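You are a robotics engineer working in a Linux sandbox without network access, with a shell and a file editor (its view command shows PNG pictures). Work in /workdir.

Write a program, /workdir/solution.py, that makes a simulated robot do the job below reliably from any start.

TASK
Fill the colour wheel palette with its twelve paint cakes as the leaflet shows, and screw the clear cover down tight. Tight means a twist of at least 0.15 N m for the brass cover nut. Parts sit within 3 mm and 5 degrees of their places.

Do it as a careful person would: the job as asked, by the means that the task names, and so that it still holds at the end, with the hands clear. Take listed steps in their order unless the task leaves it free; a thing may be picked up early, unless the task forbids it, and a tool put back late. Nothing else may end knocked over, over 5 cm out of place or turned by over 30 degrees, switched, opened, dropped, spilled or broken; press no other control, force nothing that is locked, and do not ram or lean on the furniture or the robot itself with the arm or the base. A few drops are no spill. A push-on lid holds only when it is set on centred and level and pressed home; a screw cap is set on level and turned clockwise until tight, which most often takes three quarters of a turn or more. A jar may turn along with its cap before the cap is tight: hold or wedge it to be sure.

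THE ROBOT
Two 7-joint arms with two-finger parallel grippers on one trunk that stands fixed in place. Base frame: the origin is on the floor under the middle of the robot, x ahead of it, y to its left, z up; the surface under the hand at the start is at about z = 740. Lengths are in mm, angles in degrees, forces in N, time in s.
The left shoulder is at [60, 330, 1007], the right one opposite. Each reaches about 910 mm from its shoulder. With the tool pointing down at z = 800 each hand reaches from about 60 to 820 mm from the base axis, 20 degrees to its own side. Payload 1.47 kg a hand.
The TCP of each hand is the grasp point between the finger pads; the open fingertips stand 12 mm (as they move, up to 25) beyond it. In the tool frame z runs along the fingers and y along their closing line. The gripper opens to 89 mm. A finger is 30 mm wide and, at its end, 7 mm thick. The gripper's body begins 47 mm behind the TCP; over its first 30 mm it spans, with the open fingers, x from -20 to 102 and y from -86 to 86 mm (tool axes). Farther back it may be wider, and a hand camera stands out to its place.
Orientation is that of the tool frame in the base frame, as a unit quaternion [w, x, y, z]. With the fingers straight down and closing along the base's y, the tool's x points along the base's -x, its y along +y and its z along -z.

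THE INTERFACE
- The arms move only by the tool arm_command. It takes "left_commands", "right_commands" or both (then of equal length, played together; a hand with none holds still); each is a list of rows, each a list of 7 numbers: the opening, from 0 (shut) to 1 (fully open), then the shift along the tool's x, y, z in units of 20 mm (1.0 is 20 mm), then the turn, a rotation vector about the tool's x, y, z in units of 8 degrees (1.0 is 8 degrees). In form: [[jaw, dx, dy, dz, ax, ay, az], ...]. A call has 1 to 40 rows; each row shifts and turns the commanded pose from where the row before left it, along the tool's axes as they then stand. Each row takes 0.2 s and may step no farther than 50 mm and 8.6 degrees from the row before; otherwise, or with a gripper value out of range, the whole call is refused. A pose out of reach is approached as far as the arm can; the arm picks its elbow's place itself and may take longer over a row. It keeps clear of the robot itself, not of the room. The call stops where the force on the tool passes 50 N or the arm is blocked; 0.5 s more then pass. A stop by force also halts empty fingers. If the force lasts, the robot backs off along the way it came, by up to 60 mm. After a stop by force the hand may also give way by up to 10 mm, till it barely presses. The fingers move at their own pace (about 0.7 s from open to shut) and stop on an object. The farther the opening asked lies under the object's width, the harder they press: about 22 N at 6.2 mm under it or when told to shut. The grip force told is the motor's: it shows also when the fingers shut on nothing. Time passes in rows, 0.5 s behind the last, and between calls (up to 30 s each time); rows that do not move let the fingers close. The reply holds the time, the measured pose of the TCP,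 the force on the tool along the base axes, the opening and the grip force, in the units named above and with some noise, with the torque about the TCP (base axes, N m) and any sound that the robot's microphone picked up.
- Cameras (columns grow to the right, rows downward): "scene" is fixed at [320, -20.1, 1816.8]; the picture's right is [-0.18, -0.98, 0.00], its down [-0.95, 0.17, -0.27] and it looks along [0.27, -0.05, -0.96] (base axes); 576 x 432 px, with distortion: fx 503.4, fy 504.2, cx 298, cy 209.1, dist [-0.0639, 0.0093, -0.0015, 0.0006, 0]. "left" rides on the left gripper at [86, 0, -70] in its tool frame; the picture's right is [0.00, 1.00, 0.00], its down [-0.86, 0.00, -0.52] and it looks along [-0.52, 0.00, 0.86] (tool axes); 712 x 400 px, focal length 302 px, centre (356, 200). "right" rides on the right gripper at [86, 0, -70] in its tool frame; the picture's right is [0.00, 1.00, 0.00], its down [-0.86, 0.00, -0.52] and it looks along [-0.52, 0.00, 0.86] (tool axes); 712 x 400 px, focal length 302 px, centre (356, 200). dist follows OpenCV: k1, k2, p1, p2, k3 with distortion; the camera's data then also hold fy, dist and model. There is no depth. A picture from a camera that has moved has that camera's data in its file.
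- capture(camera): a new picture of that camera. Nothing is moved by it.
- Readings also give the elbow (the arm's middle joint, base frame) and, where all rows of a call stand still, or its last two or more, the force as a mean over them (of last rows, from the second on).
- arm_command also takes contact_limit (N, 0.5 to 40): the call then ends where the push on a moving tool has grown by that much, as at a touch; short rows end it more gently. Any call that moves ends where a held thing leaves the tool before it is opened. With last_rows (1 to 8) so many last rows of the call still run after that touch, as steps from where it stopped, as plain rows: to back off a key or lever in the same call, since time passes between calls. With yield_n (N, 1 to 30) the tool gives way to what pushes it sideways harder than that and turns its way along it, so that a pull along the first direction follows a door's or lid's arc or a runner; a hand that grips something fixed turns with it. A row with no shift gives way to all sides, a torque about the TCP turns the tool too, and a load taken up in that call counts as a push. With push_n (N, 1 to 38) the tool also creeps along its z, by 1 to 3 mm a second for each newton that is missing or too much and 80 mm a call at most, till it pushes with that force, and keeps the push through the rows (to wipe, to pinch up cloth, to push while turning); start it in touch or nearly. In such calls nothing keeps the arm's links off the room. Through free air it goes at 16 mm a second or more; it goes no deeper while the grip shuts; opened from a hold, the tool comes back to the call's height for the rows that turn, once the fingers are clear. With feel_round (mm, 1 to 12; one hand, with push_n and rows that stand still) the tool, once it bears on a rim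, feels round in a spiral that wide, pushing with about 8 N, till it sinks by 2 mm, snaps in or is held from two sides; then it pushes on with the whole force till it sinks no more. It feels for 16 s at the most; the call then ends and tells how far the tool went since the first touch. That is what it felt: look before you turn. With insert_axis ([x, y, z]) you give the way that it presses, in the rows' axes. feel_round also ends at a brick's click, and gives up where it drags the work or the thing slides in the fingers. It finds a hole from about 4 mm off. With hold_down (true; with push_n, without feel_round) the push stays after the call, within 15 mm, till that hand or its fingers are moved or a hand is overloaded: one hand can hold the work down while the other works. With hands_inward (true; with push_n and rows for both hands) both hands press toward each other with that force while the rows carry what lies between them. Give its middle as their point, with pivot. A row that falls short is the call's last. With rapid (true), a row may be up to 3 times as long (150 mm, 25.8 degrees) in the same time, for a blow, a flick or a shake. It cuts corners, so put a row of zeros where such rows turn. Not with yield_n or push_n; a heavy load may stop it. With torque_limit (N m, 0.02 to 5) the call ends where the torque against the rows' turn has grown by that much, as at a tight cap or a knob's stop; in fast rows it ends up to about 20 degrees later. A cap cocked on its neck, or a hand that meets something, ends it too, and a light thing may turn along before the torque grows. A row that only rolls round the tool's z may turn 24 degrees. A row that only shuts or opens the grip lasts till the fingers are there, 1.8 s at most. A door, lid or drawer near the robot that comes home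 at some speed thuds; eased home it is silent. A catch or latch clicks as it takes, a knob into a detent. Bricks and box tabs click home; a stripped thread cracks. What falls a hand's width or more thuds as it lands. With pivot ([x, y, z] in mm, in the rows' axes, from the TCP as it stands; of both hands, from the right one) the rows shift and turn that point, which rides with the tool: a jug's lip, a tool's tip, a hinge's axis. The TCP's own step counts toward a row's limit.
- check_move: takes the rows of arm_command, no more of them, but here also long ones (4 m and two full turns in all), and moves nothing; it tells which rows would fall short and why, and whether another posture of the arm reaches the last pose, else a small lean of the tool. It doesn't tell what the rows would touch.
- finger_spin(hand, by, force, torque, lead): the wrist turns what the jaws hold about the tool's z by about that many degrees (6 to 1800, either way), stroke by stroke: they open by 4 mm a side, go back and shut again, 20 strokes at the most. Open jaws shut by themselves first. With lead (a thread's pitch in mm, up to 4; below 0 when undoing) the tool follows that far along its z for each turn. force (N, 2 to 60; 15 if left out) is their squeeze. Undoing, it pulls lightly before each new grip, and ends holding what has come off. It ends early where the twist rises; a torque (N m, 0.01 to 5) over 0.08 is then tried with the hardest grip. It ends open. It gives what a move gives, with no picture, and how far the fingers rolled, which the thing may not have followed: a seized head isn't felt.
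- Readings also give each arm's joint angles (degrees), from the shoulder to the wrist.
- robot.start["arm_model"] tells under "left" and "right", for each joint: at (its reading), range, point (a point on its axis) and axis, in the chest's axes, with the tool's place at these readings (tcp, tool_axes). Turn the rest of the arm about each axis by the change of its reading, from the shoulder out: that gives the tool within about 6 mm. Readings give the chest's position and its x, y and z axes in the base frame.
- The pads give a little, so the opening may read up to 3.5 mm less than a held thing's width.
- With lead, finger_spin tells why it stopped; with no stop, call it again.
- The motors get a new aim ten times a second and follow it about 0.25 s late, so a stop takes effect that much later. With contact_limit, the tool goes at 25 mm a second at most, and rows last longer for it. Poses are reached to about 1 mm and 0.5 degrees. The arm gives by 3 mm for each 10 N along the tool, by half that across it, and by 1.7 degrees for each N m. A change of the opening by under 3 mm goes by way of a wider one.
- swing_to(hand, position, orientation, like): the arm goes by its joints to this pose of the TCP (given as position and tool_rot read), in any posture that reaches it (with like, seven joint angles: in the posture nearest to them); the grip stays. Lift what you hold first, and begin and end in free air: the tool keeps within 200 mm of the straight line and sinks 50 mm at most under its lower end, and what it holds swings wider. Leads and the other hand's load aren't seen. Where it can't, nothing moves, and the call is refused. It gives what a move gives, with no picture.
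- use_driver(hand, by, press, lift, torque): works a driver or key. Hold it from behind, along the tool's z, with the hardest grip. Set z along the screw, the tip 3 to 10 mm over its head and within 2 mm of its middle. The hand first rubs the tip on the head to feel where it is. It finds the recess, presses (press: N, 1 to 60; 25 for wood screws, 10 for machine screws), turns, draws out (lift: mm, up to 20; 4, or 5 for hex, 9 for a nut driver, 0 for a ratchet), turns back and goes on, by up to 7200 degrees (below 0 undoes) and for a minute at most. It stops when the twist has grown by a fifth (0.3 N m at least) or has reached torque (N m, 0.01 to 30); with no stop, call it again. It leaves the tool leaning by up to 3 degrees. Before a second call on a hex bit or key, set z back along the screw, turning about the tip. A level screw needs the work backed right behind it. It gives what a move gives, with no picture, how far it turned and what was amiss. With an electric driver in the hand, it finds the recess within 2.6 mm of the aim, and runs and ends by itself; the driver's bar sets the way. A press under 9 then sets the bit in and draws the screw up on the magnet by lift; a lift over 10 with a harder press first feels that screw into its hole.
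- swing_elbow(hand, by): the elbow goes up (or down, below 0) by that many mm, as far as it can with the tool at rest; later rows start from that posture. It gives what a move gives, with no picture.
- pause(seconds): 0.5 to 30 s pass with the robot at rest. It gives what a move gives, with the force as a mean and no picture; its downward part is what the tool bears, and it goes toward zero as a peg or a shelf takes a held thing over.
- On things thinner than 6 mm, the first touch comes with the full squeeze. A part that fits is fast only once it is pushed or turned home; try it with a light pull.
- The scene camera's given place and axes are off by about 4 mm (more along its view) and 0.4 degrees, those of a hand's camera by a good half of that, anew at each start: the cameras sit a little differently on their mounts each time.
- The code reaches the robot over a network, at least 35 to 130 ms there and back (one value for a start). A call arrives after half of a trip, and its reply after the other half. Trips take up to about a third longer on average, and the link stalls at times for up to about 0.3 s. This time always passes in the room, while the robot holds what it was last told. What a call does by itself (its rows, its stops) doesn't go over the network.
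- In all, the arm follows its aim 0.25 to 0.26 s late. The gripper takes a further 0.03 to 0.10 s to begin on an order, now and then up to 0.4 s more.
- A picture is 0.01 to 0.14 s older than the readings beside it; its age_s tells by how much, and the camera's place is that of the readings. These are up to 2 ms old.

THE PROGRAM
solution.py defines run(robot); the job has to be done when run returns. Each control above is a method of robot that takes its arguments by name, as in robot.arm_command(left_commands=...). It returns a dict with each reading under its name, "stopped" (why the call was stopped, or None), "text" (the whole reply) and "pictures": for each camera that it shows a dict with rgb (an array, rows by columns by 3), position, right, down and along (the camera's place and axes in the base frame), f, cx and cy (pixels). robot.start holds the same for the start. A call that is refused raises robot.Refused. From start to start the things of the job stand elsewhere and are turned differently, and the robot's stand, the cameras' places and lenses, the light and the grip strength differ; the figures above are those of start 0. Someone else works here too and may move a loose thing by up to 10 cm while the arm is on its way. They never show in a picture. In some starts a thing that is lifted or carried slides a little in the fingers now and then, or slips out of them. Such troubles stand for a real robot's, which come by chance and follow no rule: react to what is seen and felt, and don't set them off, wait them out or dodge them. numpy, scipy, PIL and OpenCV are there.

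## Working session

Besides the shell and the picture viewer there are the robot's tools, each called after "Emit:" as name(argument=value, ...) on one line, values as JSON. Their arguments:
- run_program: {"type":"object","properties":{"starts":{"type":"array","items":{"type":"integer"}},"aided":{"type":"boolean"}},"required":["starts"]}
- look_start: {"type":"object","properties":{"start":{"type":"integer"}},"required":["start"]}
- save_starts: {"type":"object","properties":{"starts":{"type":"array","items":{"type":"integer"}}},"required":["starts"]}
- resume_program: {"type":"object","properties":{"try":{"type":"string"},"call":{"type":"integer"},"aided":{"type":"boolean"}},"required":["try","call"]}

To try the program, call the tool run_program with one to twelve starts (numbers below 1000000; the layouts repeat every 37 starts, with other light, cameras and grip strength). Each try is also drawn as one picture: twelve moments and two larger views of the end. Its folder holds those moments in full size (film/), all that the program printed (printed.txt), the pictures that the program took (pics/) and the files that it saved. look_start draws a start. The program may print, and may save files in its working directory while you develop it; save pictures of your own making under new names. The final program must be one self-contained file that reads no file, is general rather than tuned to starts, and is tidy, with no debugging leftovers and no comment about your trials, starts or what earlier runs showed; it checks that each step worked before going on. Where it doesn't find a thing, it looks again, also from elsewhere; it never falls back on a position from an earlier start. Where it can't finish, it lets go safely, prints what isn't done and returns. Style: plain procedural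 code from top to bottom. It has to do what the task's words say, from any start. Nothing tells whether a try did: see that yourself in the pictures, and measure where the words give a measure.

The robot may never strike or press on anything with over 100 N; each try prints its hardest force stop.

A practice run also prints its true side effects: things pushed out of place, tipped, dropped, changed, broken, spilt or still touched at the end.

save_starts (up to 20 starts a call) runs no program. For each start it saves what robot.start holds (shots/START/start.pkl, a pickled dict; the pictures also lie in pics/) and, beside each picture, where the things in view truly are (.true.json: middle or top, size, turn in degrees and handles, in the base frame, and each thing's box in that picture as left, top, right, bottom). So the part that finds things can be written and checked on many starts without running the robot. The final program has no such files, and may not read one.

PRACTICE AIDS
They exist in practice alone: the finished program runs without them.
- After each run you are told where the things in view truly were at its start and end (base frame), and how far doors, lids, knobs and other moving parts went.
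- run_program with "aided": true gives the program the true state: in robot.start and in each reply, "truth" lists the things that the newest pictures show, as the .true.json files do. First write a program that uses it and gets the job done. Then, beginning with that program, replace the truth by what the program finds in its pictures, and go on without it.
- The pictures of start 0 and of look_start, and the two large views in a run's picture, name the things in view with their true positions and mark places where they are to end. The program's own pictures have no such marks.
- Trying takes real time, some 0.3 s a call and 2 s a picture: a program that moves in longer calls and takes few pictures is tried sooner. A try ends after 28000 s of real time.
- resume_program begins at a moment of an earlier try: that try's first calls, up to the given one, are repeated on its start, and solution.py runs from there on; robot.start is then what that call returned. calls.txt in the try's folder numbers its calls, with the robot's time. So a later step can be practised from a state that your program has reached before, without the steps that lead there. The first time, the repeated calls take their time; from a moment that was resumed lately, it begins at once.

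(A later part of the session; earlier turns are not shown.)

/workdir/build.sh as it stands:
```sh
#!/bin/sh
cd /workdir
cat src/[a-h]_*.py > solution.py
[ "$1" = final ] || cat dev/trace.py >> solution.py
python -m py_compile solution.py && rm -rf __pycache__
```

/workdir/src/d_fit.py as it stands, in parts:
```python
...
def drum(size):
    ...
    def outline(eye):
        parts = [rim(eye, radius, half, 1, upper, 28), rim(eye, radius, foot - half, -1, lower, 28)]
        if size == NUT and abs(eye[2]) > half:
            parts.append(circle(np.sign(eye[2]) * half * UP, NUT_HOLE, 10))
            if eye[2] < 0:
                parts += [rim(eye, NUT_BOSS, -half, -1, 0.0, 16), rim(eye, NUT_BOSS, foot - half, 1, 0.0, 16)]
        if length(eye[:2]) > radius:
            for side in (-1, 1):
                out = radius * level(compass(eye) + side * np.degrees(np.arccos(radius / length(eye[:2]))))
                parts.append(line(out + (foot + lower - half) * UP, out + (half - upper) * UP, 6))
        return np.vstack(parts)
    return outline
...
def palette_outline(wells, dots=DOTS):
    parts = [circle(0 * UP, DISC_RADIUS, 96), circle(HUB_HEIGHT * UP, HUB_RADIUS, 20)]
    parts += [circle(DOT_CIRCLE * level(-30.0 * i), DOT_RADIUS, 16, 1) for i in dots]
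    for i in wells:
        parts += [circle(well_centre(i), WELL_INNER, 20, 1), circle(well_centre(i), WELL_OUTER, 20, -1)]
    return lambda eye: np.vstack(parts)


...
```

```bash
cd /workdir; cat src/f_plan.py src/g_track.py
```

```text
# ---------------------------------------------------------------- planning

def size_of(name):
    return NUT if name == "nut" else KNOB if name == "cover" else CAKE


def shape_of(name):
    return cover_outline if name == "cover" else drum(size_of(name))


def heights_of(name):
    return HEIGHTS["cake" if name in CAKES else name]


def seat_of(w, name):
    """The pose in which a part belongs."""
    local = heights_of(name)[2] * UP
    if name in CAKES:
        local[:2] = well_centre(CAKES.index(name))[:2]
    return pose(w.palette.centre + w.palette.rot @ local, w.palette.rot)


def parts(w):
    """The poses of all parts that are known, loose or seated."""
    return {**w.things, **{name: seat_of(w, name) for name in w.seated}}


def board_inset(w, points):
    """How far points lie inside the board's outline; below 0 outside it."""
    local = np.abs((points - w.board.centre)[..., :2] @ w.board.rot[:2, :2]) - BOARD_HALF
    return -(length(np.maximum(local, 0)) + np.minimum(local.max(-1), 0))


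def off_board(w, point):
    """The level direction that leads from the board across its nearest edge."""
    return unit(board_inset(w, point - np.eye(3)) - board_inset(w, point + np.eye(3)))


def on_palette(w, points, margin=0.0):
    return length(points[..., :2] - w.palette.centre[:2]) < DISC_RADIUS + margin


def ground(w, points, margin=0.0):
    """Height of table or board under points, which count as margin mm wide."""
    return np.where(board_inset(w, points) > -margin, BOARD_TOP, TABLE)


def floor(w, points, margin=0.0):
    """The same, with the palette and the rims of its wells, or its cover."""
    away, axis = (points - w.palette.centre)[..., :2], w.palette.rot[:, 2]
    rims = np.abs(length(away) - WELL_CIRCLE) < WELL_OUTER + margin
    top = w.palette.centre[2] - away @ axis[:2] / axis[2]
    top = top + (HUB_HEIGHT + COVER_PLATE if "cover" in w.seated else WELL_HEIGHT * rims)
    return np.where(on_palette(w, points, margin), top, ground(w, points, margin))


def from_column(points, centre, radius, top):
    """Distance from points to an upright column."""
    d = np.stack([length(points[..., :2] - centre[:2]) - radius, points[..., 2] - top], -1)
    return length(np.maximum(d, 0)) + np.minimum(d.max(-1), 0)


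def room(w, points, but):
    """Distance from points to the nearest thing other than the named one."""
    middle = w.palette.centre
    columns = [(middle, HUB_RADIUS, middle[2] + HUB_HEIGHT), (middle, 3.0, middle[2] + STUD_HEIGHT)]
    for name, thing in parts(w).items():
        if name != but:
            (radius, half, _), leaning = size_of(name), thing.rot[2, 2] < 0.98
            columns.append((thing.centre, radius + 3 * leaning, thing.centre[2] + half + 5 * leaning))
            if name == "cover":
                columns.append((thing.centre, COVER_RADIUS, thing.centre[2] - half + COVER_PLATE))
    x, y, z = np.moveaxis(points - w.leaflet, -1, 0)
    leaflet = np.maximum(0.86 * (LEAFLET_LEAN * z - x), np.abs(y) - LEAFLET_HALF)
    return np.min([from_column(points, *column) for column in columns] + [leaflet], axis=0)


def hand_points(opening):
    """Points on the fingers, and on the rest of the hand, in the tool's axes."""
    fingers = [[x, side * (opening / 2 + y), z] for side in (-1, 1) for x in (-15, -5, 5, 15)
               for y, z in ((0, TIP), (7, TIP), (7, TIP - 9), (14, TIP - 20), (16, TIP - 34))]
    body = [[x, side * y, z] for side in (-1, 1) for x in (-20, 20)
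            for y, z in ((opening / 2 + 32, -22), (opening / 2 + 44, -47), (35, -47), (0, -47))]
    body += [[x, y, z] for x, z in ((60, -47), (104, -47), (112, -95)) for y in (-26, 0, 26)]
    body += [[r * x, r * y, z] for x, y, _ in level(45.0 * np.arange(8))
             for r, z in ((40, -80), (45, -110), (50, -150), (55, -190), (60, -250))]
    return np.array(fingers, float), np.array(body, float)


def hand_cost(w, hand, place, rot, opening, but):
    """Cost of working at a tool pose: strain on the arm, and too little room round the hand."""
    parked = PARK[OTHER[hand]][:2] + [40.0, 0.0]
    if min(length(p[:2] - parked) for p in (place, place - WRIST_LENGTH * rot[:, 2])) < 250:
        return np.inf
    cost = max(strain(hand, place, rot), strain(hand, place - HOVER * rot[:, 2], rot))
    if cost == np.inf:
        return cost
    fingers, body = (place + p @ rot.T for p in hand_points(opening))
    clear = min(room(w, fingers, but).min(), room(w, body, but).min() - 4, (body[:, 2] - floor(w, body, 5)).min() - 4)
    stud = (w.palette.centre + STUD_HEIGHT * UP - place) @ rot
    if stud[2] < -47:
        clear = min(clear, length(stud[:2]) - np.interp(-stud[2], [47, 80, 250], [45, 55, 75]))
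    return cost + 1.5 * max(0.0, 12.0 - clear) + 25.0 * max(0.0, 2.0 - clear)


def cheapest(w, options, name):
    """Of options with a cost of their own, the one that is best together with the hand's cost."""
    best = None
    for option in sorted(options, key=lambda o: o.cost):
        if best and option.cost > best.cost:
            break
        option.cost += hand_cost(w, option.hand, option.place, option.rot, option.opening, name)
        if option.cost < (best.cost if best else 250.0):
            best = option
    return best


def lean_of(axis):
    """Angle of an axis, in the tool's axes, about the closing line; above 0 towards the camera."""
    return (np.degrees(np.arctan2(axis[0], -axis[2])) + 130) % 360 - 130


def grasp_rotations(axis):
    """Tool orientations that close across the axis."""
    rotations = [frame_about(-axis, level(a)) for a in range(0, 360, 10) if axis[2] > 0.7]
    downs = [-UP] + [np.sin(np.radians(t)) * level(a) - np.cos(np.radians(t)) * UP
                     for t in (8, 16, 24, 32, 40, 47) for a in range(0, 360, 12)]
    return rotations + [frame_about(down, side * axis) for down in downs for side in (-1, 1)
                        if abs(down @ axis) < 0.995]


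def plan_grasp(w, name, like=None):
    """The best way to take a part, or None; with like, the best of those close to that grasp.
    A grasp is final if the right hand can seat the part without setting it down first."""
    thing, (radius, _, _) = w.things[name], size_of(name)
    opening, options = 2 * radius + 18.0, []
    tips = np.array([[x, y * s, TIP] for x in (-15, 0, 15) for y in (radius, opening / 2 + 7) for s in (-1, 1)])
    for rot in grasp_rotations(thing.rot[:, 2]):
        lean = lean_of(thing.rot[:, 2] @ rot)
        straight = abs(lean) < (SEATING_LEAN - 1 if name in CAKES else 1.0)
        if (like and length(turn_between(like.rot, rot)) > 18) or (name == "cover" and not straight):
            continue
        depth = TIP - (6.5 if not straight else 0.0 if name in CAKES else 2.5)
        place = thing.centre - rot @ [-4.0 if lean > 50 else 0.0, 0.0, depth]
        points = place + tips @ rot.T
        short = max(0.0, (floor(w, points, 3) + 2.2 - points[:, 2]).max())
        cost = 0.25 * angle_between(rot[:, 2], -UP) + 0.5 * short + 8.0 * max(0.0, depth - short * rot[2, 2] - TIP)
        cost += 0.4 * abs(np.degrees(np.arcsin(rot[2, 1]))) + 0.4 * abs(lean) * straight
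        cost += np.interp(lean, [-130, -52, -48, -15, 60, 93, 97, 230], [90, 50, 10, 0, 0, 10, 30, 110])
        for hand in [like.hand] if like else OTHER:
            final = straight and hand == "right"
            fault = sum(length(turn_between(g.rot, rot)) < 25 for g in w.failed if g.hand == hand)
            options.append(Record(hand=hand, place=place + short * UP, rot=rot, opening=opening, final=final,
                                  cost=cost + 22.0 * (not final) + 4.0 * (hand == "left") + 15.0 * fault
                                  + 0.02 * abs(compass(rot[:, 0] @ turn(compass(place - SHOULDER[hand]) * UP)))))
    return cheapest(w, options, name)


def plan_set_down(w, hand, name, tried):
    """The best way to stand a held part upright on a free spot that the right hand reaches."""
    radius, (start, start_rot), held = size_of(name)[0], w.aim[hand], w.held
    wide = COVER_RADIUS if name == "cover" else radius
    spots = grid(330, 740, -560, 220, 15.0).reshape(-1, 3)
    spots[:, 2] = ground(w, spots)
    free = np.minimum(room(w, spots, name), length((spots - w.palette.centre)[:, :2]) - DISC_RADIUS) - wide
    far = length((spots - SHOULDER["right"])[:, :2])
    costs = (0.02 * length(spots - start) + 0.02 * length(spots - w.palette.centre) + 0.6 * np.maximum(38 - free, 0)
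             + 0.1 * np.maximum(np.abs(far - 520) - 120, 0))
    fine = (free > 12) & (np.abs(board_inset(w, spots)) > wide + 18) & (far < 690)
    fine &= length((spots - PARK["left"])[:, :2] - [40.0, 0.0]) > 262
    for spot in tried:
        fine &= length((spots - spot)[:, :2]) > 45
    lean, options = lean_of(held.rot[:, 2]), []
    for tilt in {np.clip(lean + change, -24.0, 62.0) for change in (0, -12, -24, 12)}:
        rest = min(abs(lean - tilt), 45.0)
        for heading in range(0, 360, 15):
            rot = tool(heading, tilt)
            cost = 0.4 * rest + 2.0 * max(0.0, rest - 28) + 0.15 * abs(tilt) + 0.04 * length(turn_between(start_rot, rot))
            centre = underside(size_of(name), rot @ held.rot[:, 2]) * UP
            options += [Record(hand=hand, place=spots[k] + centre - rot @ held.centre, rot=rot, spot=spots[k],
                               opening=2 * radius + 18.0, cost=cost + costs[k])
                        for k in np.flatnonzero(fine)[np.argsort(costs[fine])[:80]]]
    return cheapest(w, options, name)


def plan_seating(w, name, like=None):
    """The best tool pose for the held part to sit in its place, or None; with like, at that heading."""
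    seat, axis, options = seat_of(w, name), w.held.rot[:, 2], []
    too_deep = ([0, 0, TIP] - w.held.centre) @ -axis > 3.5 and name in CAKES
    if too_deep or abs(lean_of(axis)) > (SEATING_LEAN if name in CAKES else 4.0):
        return None
    for heading in [like.heading] if like else range(0, 360, 10):
        rot = aligning(tool(heading) @ axis, seat.rot[:, 2]) @ tool(heading)
        roll = posture("right", seat.centre, rot)[0][6] - w.reply["right_joint angles"][6]
        options.append(Record(hand="right", place=seat.centre - rot @ w.held.centre, rot=rot, heading=heading,
                              opening=2 * size_of(name)[0] + 8.0, cost=0.02 * abs(roll)))
    return cheapest(w, options, name)


def palette_cost(w, centres):
    """How badly the palette would stand: wells out of the right hand's reach, or apt to tip."""
    far = length((centres - SHOULDER["right"])[..., :2])
    return np.maximum(np.abs(far - 505.0) - 122.0, 0) + 0.7 * np.maximum(45.0 - np.abs(board_inset(w, centres)), 0)


def plan_slide(w):
    """A short slide that leaves the palette standing better, or None."""
    now = w.palette.centre
    centres = now + around(44, 2.0).reshape(-1, 3)
    costs = palette_cost(w, centres) + 0.05 * length(centres - now)
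    costs[length((centres - w.palette_home)[:, :2]) > 44] = np.inf
    costs[board_inset(w, centres) * board_inset(w, now) < 0] = np.inf
    for name, thing in w.things.items():
        needed = DISC_RADIUS + (COVER_RADIUS if name == "cover" else 16.0) + 6.0
        for t in (0.3, 0.6, 1.0):
            costs[length((now + t * (centres - now) - thing.centre)[:, :2])
                  < min(needed, length((now - thing.centre)[:2]))] = np.inf
    return centres[costs.argmin()] - now if costs.min() < palette_cost(w, now) - 5.0 else None


# ---------------------------------------------------------------- keeping track of things

def survey(w, attempt):
    """Views of the whole work place; each attempt looks from other places."""
    aside = (0.0, 60.0, -60.0)[attempt % 3]
    return [look_from(w, hand, [x, y + aside, 996.0 - tilt], tool(0, tilt)) for hand, x, y, tilt in SURVEY]


def look_over(w, hand, spot):
    """Views of a spot from above and from either side."""
    views = []
    for aside in ([-85.0, -75.0], [-15.0, 75.0]):
        place = np.array([*(spot[:2] + aside), 930.0])
        place[1] = np.clip(place[1], *((-20.0, 330.0) if hand == "left" else (-600.0, 130.0)))
        place = easy_place(w, hand, place)
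        wanted = 26 + np.degrees(np.arctan2(spot[0] - place[0] - 55, 280))
        tilt = min(range(-10, 46, 5), key=lambda t: 0.2 * abs(t - wanted) + strain(hand, place, tool(0, t)))
        views.append(look_from(w, hand, place, tool(0, tilt)))
    return views


def palette_now(w):
    """The palette's outline with what it holds by now."""
    empty = [i for i, name in enumerate(CAKES) if name not in w.seated]
    tops = [circle(well_centre(i) + (HEIGHTS["cake"][2] + CAKE[1] - WELL_HEIGHT) * UP, CAKE[0], 20)
            for i in range(12) if i not in empty]
    rows = np.vstack([palette_outline(empty)(UP)] + tops)
    if "cover" in w.seated:
        rows = np.vstack(tops + [circle((HUB_HEIGHT + COVER_PLATE) * UP, COVER_RADIUS, 72),
                                 circle((HUB_HEIGHT + 2 * KNOB[1]) * UP, KNOB[0], 28)])
    return lambda eye: rows


def measure_palette(w, mount=None):
    """Fit the palette from four sides and give the views, or None if it isn't there.
    The same views can tell how the camera sits on the right hand."""
    bearing, views = compass(w.palette.centre - SHOULDER["right"]), []
    for roll, tilt in ((-135, -5), (-45, 25), (45, 25), (135, -5)):
        rot = tool(bearing + roll, tilt)
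        eye = w.palette.centre - 215 * rot @ CAMERA_AXES[:, 2]
        views.append(look_from(w, "right", eye - rot @ CAMERA_PLACE, rot))
    at = fit(views, palette_now(w), w.palette, [5, 5, 3, 2, 2, 3], (9, 7, 5, 3, 2, 1.5, 1.5), mount=mount)
    if at.support < 0.25:
        return None
    w.palette = at
    return views


def palette_stands(w, view):
    """Whether a close view shows the palette about where it was; small shifts are taken over."""
    at = fit([view], palette_now(w), w.palette, [2, 2, 0.01, 0.01, 0.01, 1.5], (5, 3, 2, 1.5), w.palette.rot)
    if at.support > 0.25:
        w.palette = at
    return at.support > 0.25


def search_palette(w):
    """Find the palette anew. Gives views of it."""
    x, y, _ = w.palette.centre
    for aside in ([0, 0, 0], [-60, 50, 0], [40, -60, 0]):
        views = look_over(w, "right", w.palette.centre + aside)
        found = find_palette(w, views, (x - 130, x + 130, y - 130, y + 130))
        if found:
            w.palette = found
            views = views if holding(w, "right") else measure_palette(w)
            if views:
                return views
    raise GiveUp("the palette can't be found")


def colour_cost(albedo, name):
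    """How unlike the named part's a colour is, in tint and in brightness."""
    a, b = (np.log(c + 0.15 * c.max() + 0.01) for c in (albedo, np.array(ALBEDO[name])))
    tint = a - b - (a - b).mean()
    return tint @ tint / 0.25 ** 2, ((a.max() - b.max()) / 0.55) ** 2


def name_drums(w, found, fell_from=None):
    """Give the loose parts' names to what was found, by colour, shape and last known place."""
    names = [name for name in CAKES + ["nut"] if name not in w.seated]
    costs, poses = np.full((len(names), len(found) + len(names)), 9.0), {}
    for k, cake in enumerate(found):
        albedo, nut = albedo_of(w, cake.views, cake), drum_guesses(w, cake.views, NUT, cake.centre, 6)[0]
        nut.views = cake.views
        if cake.rot[2, 2] < 0.2:
            away = off_board(w, cake.centre) if fell_from is None else cake.centre - fell_from
            cake.rot = frame_about(cake.rot[:, 2] * (1 if cake.rot[:2, 2] @ away[:2] > 0 else -1), UP)
        for i, name in enumerate(names):
            at, other = (nut, cake) if name == "nut" else (cake, nut)
            cost = 99.0 if albedo is None else min(sum(colour_cost(albedo, name)), 4.0 if name == "nut" else 99.0)
            cost += 40 * max(0.0, 0.55 - at.score) + np.clip(60 * (other.score - at.score), 0, 7)
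            if name in w.things:
                moved = length((at.centre - w.things[name].centre)[:2])
                cost += 99.0 if moved > 45 else moved / 10 - 2
            if at.score < 0.55 and any(length((at.centre - spot)[:2]) < 12 for spot in w.vacant):
                cost = 99.0
            costs[i, k], poses[i, k] = cost, at
    for i, k in zip(*optimize.linear_sum_assignment(costs)):
        if k < len(found) and costs[i, k] < 9.0:
            w.things[names[i]] = poses[i, k]


def search(w, name, near=None, fell=False):
    """Find a part that is not where it was: first round the place it was near, then everywhere."""
    w.things.pop(name, None)
    for attempt in range(near is None or len(w.vacant) > 2, 4):
        if attempt == 0:
            views, reach = look_over(w, "left" if near[1] > 130 else "right", near), 190.0
        else:
            views, reach = survey(w, attempt + len(w.vacant)), 1000.0
        middle = w.board.centre if attempt else near
        if name == "cover":
            x, y, _ = middle
            found = find_cover(w, views, AREA if attempt else (x - 140, x + 140, y - 140, y + 140))
            if found:
                w.things[name] = found
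        else:
            name_drums(w, find_drums(w, views, middle, reach, True), near if fell else None)
        if name in w.things:
            return
    raise GiveUp(f"the {name} part can't be found")


def look_aside(w, hand, name, centre):
    """A second look at a place, with the hand turned round it."""
    place, rot = w.aim[hand]
    poses = [(centre + turn(a * UP) @ (place - centre) + 5 * UP, turn(a * UP) @ rot) for a in (-44, 44)]
    travel(w, hand, *min(poses, key=lambda p: hand_cost(w, hand, *p, 67.0, name)))
    return look(w, hand)


def inspect(w, name, view):
    """Measure a part again from close by. False if it isn't there."""
    last, size, small = w.things[name], size_of(name), halved(view)
    if name == "cover":
        guess = best_shift([small], cover_outline, last, around(14, 2.0), 100)
        at = fit([view], cover_outline, guess, [3, 3, 2, 2, 2, 0.01], (7, 5, 3, 2))
        at.score = score_of([small], cover_outline, at)
    else:
        guess = drum_guesses(w, [small] + last.views[:2], size, last.centre, 8)[0]
        if name in CAKES and guess.rot[2, 2] < 0.2 and guess.rot[:2, 2] @ last.rot[:2, 2] < 0:
            guess.rot = guess.rot @ FLIP
        at = refine_drum(w, [view] + last.views, size, guess)
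        at.score = score_of([small], drum(size), at) - blemish(w, [view], size, at)
        at.views = [small] + last.views[:1]
    if at.score < 0.4:
        w.vacant.append(last.centre)
        return False
    if name in CAKES and at.rot[2, 2] > 0.5 and shows_bottom(view, at):
        second = view if last.rot[2, 2] < -0.5 else look_aside(w, view.hand, name, at.centre)
        if shows_bottom(second, refine_drum(w, [second, view], size, at)):
            at.rot = at.rot @ FLIP
    w.things[name] = at
    return True


def in_hand(w, name, view):
    """Measure where the held part sits in the tool's axes; it may have slid down or turned between the pads."""
    shape, slides = shape_of(name), grid(-8, 8, -6, 12, 1.0)[..., [0, 2, 1]]
    last = pose(view.place + view.rot @ w.held.centre, view.rot @ w.held.rot)
    best = fit([view], shape, last, [0.5, 0.2, 0.4, 0.2, 1.0, 0.01], (3, 2, 1.5), view.rot)
    best.support += 0.15
    for swivel in (0, -5, 5, -10, 10, -16, 16, -22, 22, -30, 30, -38, 38, -47, 47, -56, 56, -66, 66, -78, 78, 90):
        start = pose(last.centre, turn(swivel * view.rot[:, 1]) @ last.rot)
        scores = score_map([view], shape, start, slides @ view.rot.T, 25) - 0.008 * length(slides * [2, 1, 1])
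        start.centre += view.rot @ slides.reshape(-1, 3)[scores.argmax()]
        at = fit([view], shape, start, [1, 0.2, 3, 0.2, 3, 0.01], (5, 3, 2, 1.5), view.rot)
        at.support -= 0.001 * abs(swivel) + 0.005 * length((at.centre - last.centre) * [3, 3, 1])
        best = max(best, at, key=lambda p: p.support)
    if best.support > 0.25:
        w.held = pose((best.centre - view.place) @ view.rot, view.rot.T @ best.rot)


def sits(w, name, views):
    """How well views bear out that a part is in its place, from 0 to 1; the nut anywhere on its thread."""
    (_, slides, ends), seat = heights_of(name), seat_of(w, name)
    shape, supports = drum(CAKE_IN_WELL) if name in CAKES else shape_of(name), [0.0]
    for height in np.arange(0.0, slides - ends + 0.1, 2.0):
        start = pose(seat.centre + height * seat.rot[:, 2], seat.rot)
        at = fit(views, shape, start, [1, 1, 1.5, 4, 4, 0.01], (4, 3, 2, 1.5), seat.rot)
        if length(at.centre - start.centre) < 2.8 and length(turn_between(seat.rot, at.rot)) < 9:
            supports.append(at.support - blemish(w, views, size_of(name), start))
    return max(supports)


def check_seat(w, name):
    """Whether the part that was just let go sits in its place; in doubt, the hand looks from a second side."""
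    views = [look(w, "right")]
    if not palette_stands(w, views[0]):
        return sits(w, name, search_palette(w)) > SITS
    support = sits(w, name, views)
    if 0.1 < support < 0.65:
        support = sits(w, name, views + [look_aside(w, "right", name, seat_of(w, name).centre)])
    return support > SITS
```

```bash
cd /workdir; cat src/h_job.py; cat dev/drop.py dev/trace.py dev/sum.py
```

```text
# ---------------------------------------------------------------- the steps

def set_up(w):
    """Find everything, and learn from the palette how the cameras sit on the hands."""
    for attempt in range(3):
        views = survey(w, attempt)
        w.palette = find_palette(w, views, (300, 800, -450, 200)) if find_board(w, views) else None
        if w.palette:
            find_leaflet(w, views)
            if measure_palette(w, w.mount["right"]):
                break
            w.mount["right"][:] = 0
    else:
        raise GiveUp("the board with the palette can't be found")
    left = [view for view in views if view.hand == "left"]
    left.append(look_from(w, "left", raised(w.palette.centre + [20, 170, 0], 900.0), tool(0)))
    fit(left, palette_now(w), w.palette, [0.01] * 6, (9, 7, 5, 3, 2, 1.5, 1.5), mount=w.mount["left"])
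    for view in views:
        mount_camera(view, w.mount[view.hand])
    w.board = fit([view for view in views if view.hand == "right"], board_outline, w.board,
                  [5, 5, 0.01, 0.01, 0.01, 1], (5, 3, 2))
    w.palette_home = w.palette.centre
    cover = find_cover(w, views, AREA)
    if cover:
        w.things["cover"] = cover
    name_drums(w, find_drums(w, views, w.board.centre, 1000.0, False))


def slide_palette(w):
    """Draw the palette by its hub to where it stands firm and every well is within reach."""
    way = plan_slide(w)
    if way is None:
        return
    place = w.palette.centre + 28.0 * UP
    rot = min((tool(heading) for heading in range(0, 360, 10)),
              key=lambda rot: strain("right", place, rot) + 10 * abs(rot[:, 0] @ unit(way)))
    w.jaw["right"] = 52.0 / FULL_GAP
    if not travel(w, "right", raised(place, HIGH), rot) or not palette_stands(w, look(w, "right")):
        search_palette(w)
        return
    place = w.palette.centre + 28.0 * UP
    if (home_in(w, "right", place + 55 * UP, rot, 1.5)
            and follow(w, "right", [(place, rot)], 5.0, contact_limit=8)):
        set_gap(w, "right", 0.0)
        shift(w, "right", way, 4.0, contact_limit=25)
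        set_gap(w, "right", 52.0)
        w.palette.centre = w.palette.centre + (measured(w, "right")[0] - place) * [1, 1, 0]
    if not measure_palette(w):
        search_palette(w)


def take(w, name):
    """Pick a part up. The hand that has it, or None."""
    grasp = plan_grasp(w, name)
    if grasp is None:
        search(w, name, w.things[name].centre)
        return None
    hand = grasp.hand
    w.jaw[hand] = 0.75
    if not travel(w, hand, grasp.place - HOVER * grasp.rot[:, 2], grasp.rot):
        w.failed.append(grasp)
        return None
    if not inspect(w, name, look(w, hand)):
        search(w, name, w.things[name].centre)
        return None
    thing, close = w.things[name], plan_grasp(w, name, grasp)
    if close is None or close.cost > grasp.cost + 15:
        return None
    w.jaw[hand] = close.opening / FULL_GAP
    above = close.place - 22.0 * close.rot[:, 2]
    if home_in(w, hand, above, close.rot, 1.5) and home_in(w, hand, close.place, close.rot, 1.5, contact_limit=8):
        set_gap(w, hand, 0.0)
        if abs(gap(w, hand) - 2 * size_of(name)[0] + 0.5) < 2.5:
            place, rot = measured(w, hand)
            w.held = pose((thing.centre - place) @ rot * [1, 0, 1],
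                          turn([0, -lean_of(thing.rot[:, 2] @ rot), 0]) @ FLIP)
            del w.things[name]
            w.vacant, w.taken_at = [], close
            shift(w, hand, (max(LOW, place[2] + 35) - place[2]) * UP, 12.0)
            return hand
        set_gap(w, hand, close.opening)
    w.failed.append(close)
    follow(w, hand, [(above, close.rot)])
    search(w, name, thing.centre)
    return None


def let_go(w, hand, opening):
    set_gap(w, hand, opening)
    shift(w, hand, -HOVER * w.aim[hand][1][:, 2], 12.0)
    w.jaw[hand] = 0.75
    shift(w, hand, 10.0 * UP, 5.0)


def set_down(w, hand, name):
    """Stand the held part on a free spot, as upright as the hand allows, unless it slips out on the way."""
    tried = []
    while holding(w, hand):
        in_hand(w, name, look(w, hand))
        plan = plan_set_down(w, hand, name, tried)
        if plan is None or len(tried) > 4:
            raise GiveUp(f"there is no room to set the {name} part down")
        tried.append(plan.spot)
        if not travel(w, hand, plan.place + 32.0 * UP, plan.rot, HIGH if name == "cover" else LOW):
            continue
        shift(w, hand, -42.0 * UP, 3.0, contact_limit=4)
        place, rot = measured(w, hand)
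        if holding(w, hand) and place[2] < plan.place[2] + 12:
            axis = rot @ w.held.rot[:, 2]
            at = resting(w, size_of(name), place + rot @ w.held.centre, UP if axis[2] > 0.6 else unit(axis * [1, 1, 0]))
            at.views, w.things[name], w.failed = [], at, []
            let_go(w, hand, plan.opening)
            if not inspect(w, name, look(w, hand)):
                search(w, name, at.centre, True)
            return
        shift(w, hand, 25.0 * UP, 8.0)


def aim_at_seat(w, name):
    """Bring the held part over its place and measure both. The pose in which it will sit, or None."""
    meets, _, ends = heights_of(name)
    for _ in range(3):
        plan = plan_seating(w, name)
        if plan is None or not travel(w, "right", plan.place + (meets - ends + 24) * w.palette.rot[:, 2], plan.rot,
                                      LOW if name in CAKES else HIGH):
            return None
        view = look(w, "right")
        if not holding(w, "right"):
            return None
        in_hand(w, name, view)
        if palette_stands(w, view):
            closer = plan_seating(w, name, plan)
            if closer is None or length(closer.place - plan.place) < 12:
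                return closer
        else:
            search_palette(w)
    return None


def put_in(w, name):
    """Lower the part in the right hand into its well or onto the stud. True once it is down."""
    meets, slides, ends = heights_of(name)
    for _ in range(3):
        plan, axis = aim_at_seat(w, name), w.palette.rot[:, 2]
        if plan is None:
            return False
        for clear, within in ((8.0, 1.0), (2.5, 0.35)):
            home_in(w, "right", plan.place + (meets - ends + clear) * axis, plan.rot, within, contact_limit=5)
            if not holding(w, "right"):
                return False
        shift(w, "right", (slides - meets - 4) * axis, 2.5, contact_limit=7 if name in CAKES else 5)
        for feel in (True, False):
            if not holding(w, "right"):
                return False
            if (measured(w, "right")[0] - plan.place) @ axis + ends < slides + 2.8:
                return True
            if feel:
                send(w, "right", [[0.0] * 7] * 3, push_n=5, feel_round=3, insert_axis=(-axis @ plan.rot).tolist())
                w.aim["right"] = measured(w, "right")
        shift(w, "right", ((plan.place - measured(w, "right")[0]) @ axis + meets - ends + 8) * axis, 5.0)
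    return False


def spin(w, by, torque):
    """Turn the nut clockwise. True if the twist rose to the torque."""
    w.reply = w.robot.finger_spin(hand="right", by=by, torque=torque, lead=THREAD_LEAD)
    w.aim["right"], w.jaw["right"] = measured(w, "right"), max(gap(w, "right"), 1.0) / FULL_GAP
    return "twist" in (w.reply["stopped"] or "")


def screw_down(w):
    """Run the nut down gently, then tighten it a little at a time. True if it is tight."""
    for _ in range(5):
        if spin(w, 720, 0.07):
            return any(spin(w, 30, share * TWIST) for share in (1.0, 1.0, 1.0, 0.8))
        if w.reply["stopped"]:
            break
    return False


def tighten(w):
    """Take hold of the nut on its stud again for as long as it isn't tight."""
    for _ in range(3):
        if w.tight:
            return
        w.held = pose([0.0, 0.0, TIP], FLIP)
        plan, axis = plan_seating(w, "nut"), w.palette.rot[:, 2]
        w.jaw["right"] = 46.0 / FULL_GAP
        if plan is None or not travel(w, "right", plan.place + HOVER * axis, plan.rot):
            continue
        if not check_seat(w, "nut"):
            w.seated.remove("nut")
            search(w, "nut", w.palette.centre, True)
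            bring_home(w, "nut")
            continue
        plan = plan_seating(w, "nut", plan) or plan
        if (home_in(w, "right", plan.place + 22 * axis, plan.rot, 1.0)
                and home_in(w, "right", plan.place, plan.rot, 0.7, contact_limit=8)):
            w.tight = screw_down(w)
        let_go(w, "right", 46.0)


def bring_home(w, name, near=None):
    """Take a part to its place, by way of a free spot if it can't go there as it is held."""
    w.failed, w.vacant = [], []
    for _ in range(18):
        last = w.things[name].centre if name in w.things else near
        if last is not None and length((last - seat_of(w, name).centre)[:2]) < 12:
            if sits(w, name, measure_palette(w) or search_palette(w)) > SITS:
                break
        if name not in w.things:
            search(w, name, near, True)
            continue
        hand = take(w, name)
        if hand is None:
            continue
        if hand == "right" and holding(w, hand) and put_in(w, name):
            w.tight = name == "nut" and screw_down(w)
            let_go(w, hand, 2 * size_of(name)[0] + 8.0)
            if check_seat(w, name):
                break
        set_down(w, hand, name)
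        near = measured(w, hand)[0]
    else:
        raise GiveUp(f"the {name} part won't go to its place")
    w.things.pop(name, None)
    w.seated.append(name)


def check_wells(w):
    """Look the full palette over from four sides before it is covered, and mend what is amiss."""
    views = measure_palette(w) or search_palette(w)
    amiss = [name for name in CAKES if sits(w, name, views) < SITS]
    w.seated = [name for name in w.seated if name not in amiss]
    for name in amiss:
        bring_home(w, name, seat_of(w, name).centre)


def clear_away(w, hand):
    """Put back what the hand still holds, and park it."""
    if holding(w, hand):
        travel(w, hand, w.taken_at.place + 30.0 * UP, w.taken_at.rot)
        shift(w, hand, (TABLE + 10.0 - w.aim[hand][0][2]) * UP, 3.0, contact_limit=4)
        let_go(w, hand, w.taken_at.opening)
    travel(w, hand, PARK[hand], tool(0))


def run(robot):
    w = Record(robot=robot, reply=robot.start, jaw={hand: 1.0 for hand in OTHER},
               mount={hand: np.zeros(6) for hand in OTHER}, leaflet=np.array([790.0, 0.0, TABLE]),
               things={}, seated=[], failed=[], vacant=[], tight=False)
    w.aim = {hand: measured(w, hand) for hand in OTHER}
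    try:
        set_up(w)
        slide_palette(w)
        for name in CAKES:
            bring_home(w, name)
        check_wells(w)
        bring_home(w, "cover")
        bring_home(w, "nut")
        tighten(w)
    except (GiveUp, robot.Refused) as reason:
        print("Stopped:", reason)
    for hand in sorted(OTHER, key=lambda hand: not holding(w, hand)):
        clear_away(w, hand)
    missing = [name for name in CAKES + ["cover", "nut"] if name not in w.seated]
    print("Not in place: " + ", ".join(missing) if missing else "Done." if w.tight else "The nut isn't tight.")

# ---- practice only: let things fall on purpose
_rng=np.random.default_rng(SEED); _dropped=set(); _cur=[None]
_bh=bring_home
def bring_home(w,name,*a):
    _cur[0]=name; return _bh(w,name,*a)
_send=send
def send(w,hand,rows,**o):
    if not o and len(rows)>=5 and holding(w,hand) and _cur[0] not in _dropped and _rng.random()<PROB.get(_cur[0],PROB['cake']):
        _dropped.add(_cur[0]); k=int(_rng.integers(max(1,int(len(rows)*LATE)),len(rows)-1))
        _send(w,hand,[list(r) for r in rows[:k]]+[[0.6]+list(r[1:]) for r in rows[k:k+2]]+[[0.6,0,0,0,0,0,0]]*2+[[0.,0,0,0,0,0,0]]*4)
        w.aim[hand]=measured(w,hand); _p('DROP',_cur[0],hand,w.aim[hand][0]); return False
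    return _send(w,hand,rows,**o)


# ======== development tracing ========
import pickle as _pk, time as _tm, traceback as _tb
np.set_printoptions(precision=1,suppress=True,linewidth=200)
_L=[];_T={};_D=[0];_W=[None]
def _key(n): return n.split()[0] if 'cake' in n else 'nut' if 'nut' in n else 'cover' if 'cover' in n else 'palette' if 'palette' in n else 'board' if 'board' in n else 'leaflet'
_OUT=[]
def _p(*a):
    w=_W[0]; _OUT.append('%6.1f c%d '%(w.reply['clock'] if w else 0,_N[0])+' '*_D[0]+' '.join(str(x) for x in a))
_N=[0];_E=[(0,0)]
class _R:
    def __init__(s,r): s.r=r; s.start=r.start; s.Refused=r.Refused
    def __getattr__(s,n):
        f=getattr(s.r,n)
        def g(**k):
            _N[0]+=1; r=f(**k)
            if 'left_elbow' in r and r['left_elbow'][1]>_E[0][0]: _E[0]=(r['left_elbow'][1],_N[0])
            for t in r.get('truth') or []: _T[_key(t['name'])]=t
            if n=='capture': _L.append(dict(pic={a:(cv2.imencode('.png',np.asarray(b))[1] if a=='rgb' else b) for a,b in r['pictures'][k['camera']].items()},hand=k['camera'],truth=r.get('truth'),place=measured(_W[0],k['camera'])[0],gap=gap(_W[0],k['camera']),call=_N[0]))
            elif n=='finger_spin' or 'feel_round' in k or (r.get('stopped') and 'as much as was asked' not in r['stopped']):
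                h=k.get('hand') or ('left' if 'left_commands' in k else 'right')
                _p('!',n,{a:b for a,b in k.items() if 'commands' not in a and a not in('like','orientation','insert_axis')},np.array(r[h+'_position']),r[h+'_finger_gap'],r.get('fingers rolled',''),(r.get('stopped') or '')[:110])
            elif n=='swing_to': _p('swing',k['hand'],np.array(r[k['hand']+'_joint angles']).round())
            for l in r.get('text','').split('\n'):
                if 'sound' in l or 'microphone' in l or 'heard' in l: _p('!!',l[:120])
            return r
        return g
_look=look
def look(w,hand):
    v=_look(w,hand); v.id=len(_L)-1; return v
def _tr(n):
    t=_T.get(n); return '' if t is None else 'true %s t%d'%(np.array(t['centre']),t['tilt'])
def _ps(at): return '%s t%.0f>%.0f'%(at.centre,angle_between(at.rot[:,2],UP),compass(at.rot[:,2]))+(' s%.2f'%at.score if hasattr(at,'score') else '')
def _state(w):
    d={k:v for k,v in vars(w).items() if k not in('robot','reply','things')}
    d['things']={n:Record(**{**vars(t),'views':[(v.id,v.f<200) for v in getattr(t,'views',[])]}) for n,t in w.things.items()}
    return _pk.dumps(d)
_EV=[];_F=[None]
_fit=fit
def fit(*a,**k):
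    r=_fit(*a,**k); _F[0]=r; return r
def _wrap(name,after=None,before=None,keep=False):
    f=globals()[name]
    def g(w,*a,**k):
        _W[0]=w
        if before: _p(name,before(w,*a))
        if keep: _EV.append((name,[x.id if hasattr(x,'id') else [v.id for v in x] if isinstance(x,list) and x and hasattr(x[0],'id') else None if isinstance(x,list) else x for x in a],_state(w)))
        _D[0]+=1;t=_tm.process_time()
        try: r=f(w,*a,**k)
        finally: _D[0]-=1
        s=after(w,r,*a) if after else None
        if s is not None: _p(name,s,'[%.0fs]'%(_tm.process_time()-t) if _tm.process_time()-t>3 else '')
        return r
    globals()[name]=g
def _g(g): return None if g is None else '%s %s h%.0f t%.0f cost%.0f %s'%(g.hand,g.place.round(),compass(g.rot[:,0]),angle_between(g.rot[:,2],-UP),g.cost,getattr(g,'final',''))
_wrap('set_up',lambda w,r:'%s %s\n'%(w.mount,w.leaflet)+'\n'.join('     %s %s %s'%(n,_ps(t),_tr(n)) for n,t in w.things.items()))
_wrap('measure_palette',lambda w,r,*a:'%s %s yaw %.1f sup %.2f %s'%(bool(r),_ps(w.palette),compass(w.palette.rot[:,0]),_F[0].support,_tr('palette')))
_wrap('palette_stands',lambda w,r,v:'#%d %s %s yaw %.1f sup %.2f'%(v.id,r,_F[0].centre,compass(_F[0].rot[:,0]),_F[0].support),keep=True)
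_wrap('search_palette',before=lambda w:'')
_wrap('plan_slide',lambda w,r:str(r))
_wrap('bring_home',before=lambda w,n,*a:'===== '+n)
_wrap('search',lambda w,r,n,*a:'-> %s %s'%(_ps(w.things[n]),_tr(n)),lambda w,n,*a:'%s %s from #%d'%(n,a,len(_L)),keep=True)
_wrap('plan_grasp',lambda w,r,*a:str(_g(r)) if len(a)==1 or r is None else None)
_wrap('plan_set_down',lambda w,r,*a:str(_g(r)))
_wrap('inspect',lambda w,r,n,v:'#%d %s %s %s'%(v.id,r,_ps(w.things[n] if r else _F[0]),_tr(n)),keep=True)
def _th(w,n,v):
    t=_T.get(n); return '' if t is None else 'true %s t%d'%((np.array(t['centre'])-v.place)@v.rot,t['tilt'])
_wrap('in_hand',lambda w,r,n,v:'#%d -> %s lean %.1f sup %.2f %s'%(v.id,w.held.centre,lean_of(w.held.rot[:,2]),_F[0].support,_th(w,n,v)),keep=True)
_wrap('take',lambda w,r,n:'%s gap %.1f held %s lean %.0f'%(r,gap(w,r),w.held.centre,lean_of(w.held.rot[:,2])) if r else 'None')
_wrap('travel',lambda w,r,h,goal,*a:None if r else 'FAILED %s %s at %s J%s'%(h,goal.round(),measured(w,h)[0].round(),np.round(w.reply[h+'_joint angles'])))
_wrap('put_in',lambda w,r,n:'%s %s'%(r,(measured(w,'right')[0]+measured(w,'right')[1]@w.held.centre-seat_of(w,n).centre)))
_wrap('set_down',lambda w,r,*a:str(r))
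_wrap('check_seat',lambda w,r,n:str(r))
_wrap('sits',lambda w,r,n,*a:'%s n%d %.2f off %s tilt %.1f sup %.2f %s'%(n,len(a[0]),r,_F[0].centre-seat_of(w,n).centre,angle_between(_F[0].rot[:,2],w.palette.rot[:,2]),_F[0].support,_tr(n)),keep=True)
_run=run
def run(robot):
    try: _run(_R(robot))
    except Exception: _OUT.append(_tb.format_exc()); print(_OUT[-1][-600:])
    finally:
        print('calls',_N[0],'pics',len(_L),'cpu %.0f'%_tm.process_time(),'elbow',_E[0],'wall %.0f'%(_W[0].board.centre[1]+658))
        open('trace.txt','w').write('\n'.join(_OUT)+'\n'); _pk.dump(dict(log=_L,events=_EV),open('trace.pkl','wb'))
import sys,glob,re,os
# condensed view of traces: only the unusual
for pat in sys.argv[1:]:
  for d in sorted(glob.glob(f'/workdir/runs/{pat}')):
    try: L=open(d+'/trace.txt').read().split('\n')
    except Exception: print(d,'no trace'); continue
    print('##',d.split('/')[-1],open(d+'/printed.txt').read().replace('\n',' | ')[-200:],'feel',sum('feel_round' in l for l in L),'setdown',sum('plan_set_down' in l for l in L))
    cur='';held=None;num=lambda s:[float(x) for x in re.findall(r'-?\d+\.?\d*',s)]
    for l in L:
        t=re.sub(r' +',' ',l).strip().replace('stopped in row','row')
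        if '=====' in t: cur=t.split()[-1]; continue
        show=any(k in t for k in ('False','None','FAILED','search','!!','Error','Traceback','File ')) and not re.search(r'cost\d+ False|plan_slide None|set_down None',t)
        if '! ' in t and 'feel_round' not in t and not('finger_spin' in t and (t.endswith('720.0') or 'twist' in t)): show=True
        if 'feel_round' in t and 'it sank' not in t: show=True
        if 'plan_slide [' in t: show=True
        m=re.search(r'cost(\d+)',t)
        if m and int(m.group(1))>65: show=True
        if ' take ' in t and 'held' in t: held=num(t.split('held')[1])
        if 'in_hand' in t and held:
            h=num(t.split('->')[1]); 
            if abs(h[0]-held[0])+abs(h[2]-held[2])>1.6 or abs(h[3]-held[3])>3: show=True; t+=' was %s'%held
            held=h[:4]
        if 'inspect' in t and 'true' in t and 'True' in t:
            a=num(t.split('True')[1].split('true')[0]); b=num(t.split('true')[1])
            if max(abs(a[k]-b[k]) for k in range(3))>2 or abs(a[3]-b[3])>7 or a[5]<.48: show=True
        if ' sits ' in t:
            if 'true' in t and num(t.split('true')[1])[3]>5 or float(t.split(' sits ')[1].split()[2])<.5: show=True
        if 'put_in False' in t and max(map(abs,num(t.split('False')[1])[:2]))>15: show=False
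        if re.match(r'[a-z]+ \[',t) and 'true' in t:
            a=num(t.split('true')[0]); b=num(t.split('true')[1])
            if max(abs(a[k]-b[k]) for k in range(3))>4 or abs(a[3]-b[3])>15: show=True
        if show: print(' ',cur,t.split(' ',1)[1][:int(os.environ.get('W',150))])
```

```bash
cd /workdir; python - <<'E'
import re
p='src/d_fit.py'; s=open(p).read()
s=s.replace("parts = [rim","pieces = [rim").replace("parts.append(circle","pieces.append(circle").replace("parts += [rim","pieces += [rim").replace("parts.append(line","pieces.append(line").replace("np.vstack(parts)","np.vstack(pieces)").replace("parts = [circle","pieces = [circle").replace("parts += [circle","pieces += [circle")
open(p,'w').write(s)
E
grep -n "parts" src/d_fit.py; ./build.sh; awk 'length>120{print FILENAME": "FNR": "length}' src/*.py; ls runs | tail -5
```

```text
src/e_find.py: 143: 122
src/f_plan.py: 178: 122
017_start50
018_start15
018_start16
018_start17
018_start19
```

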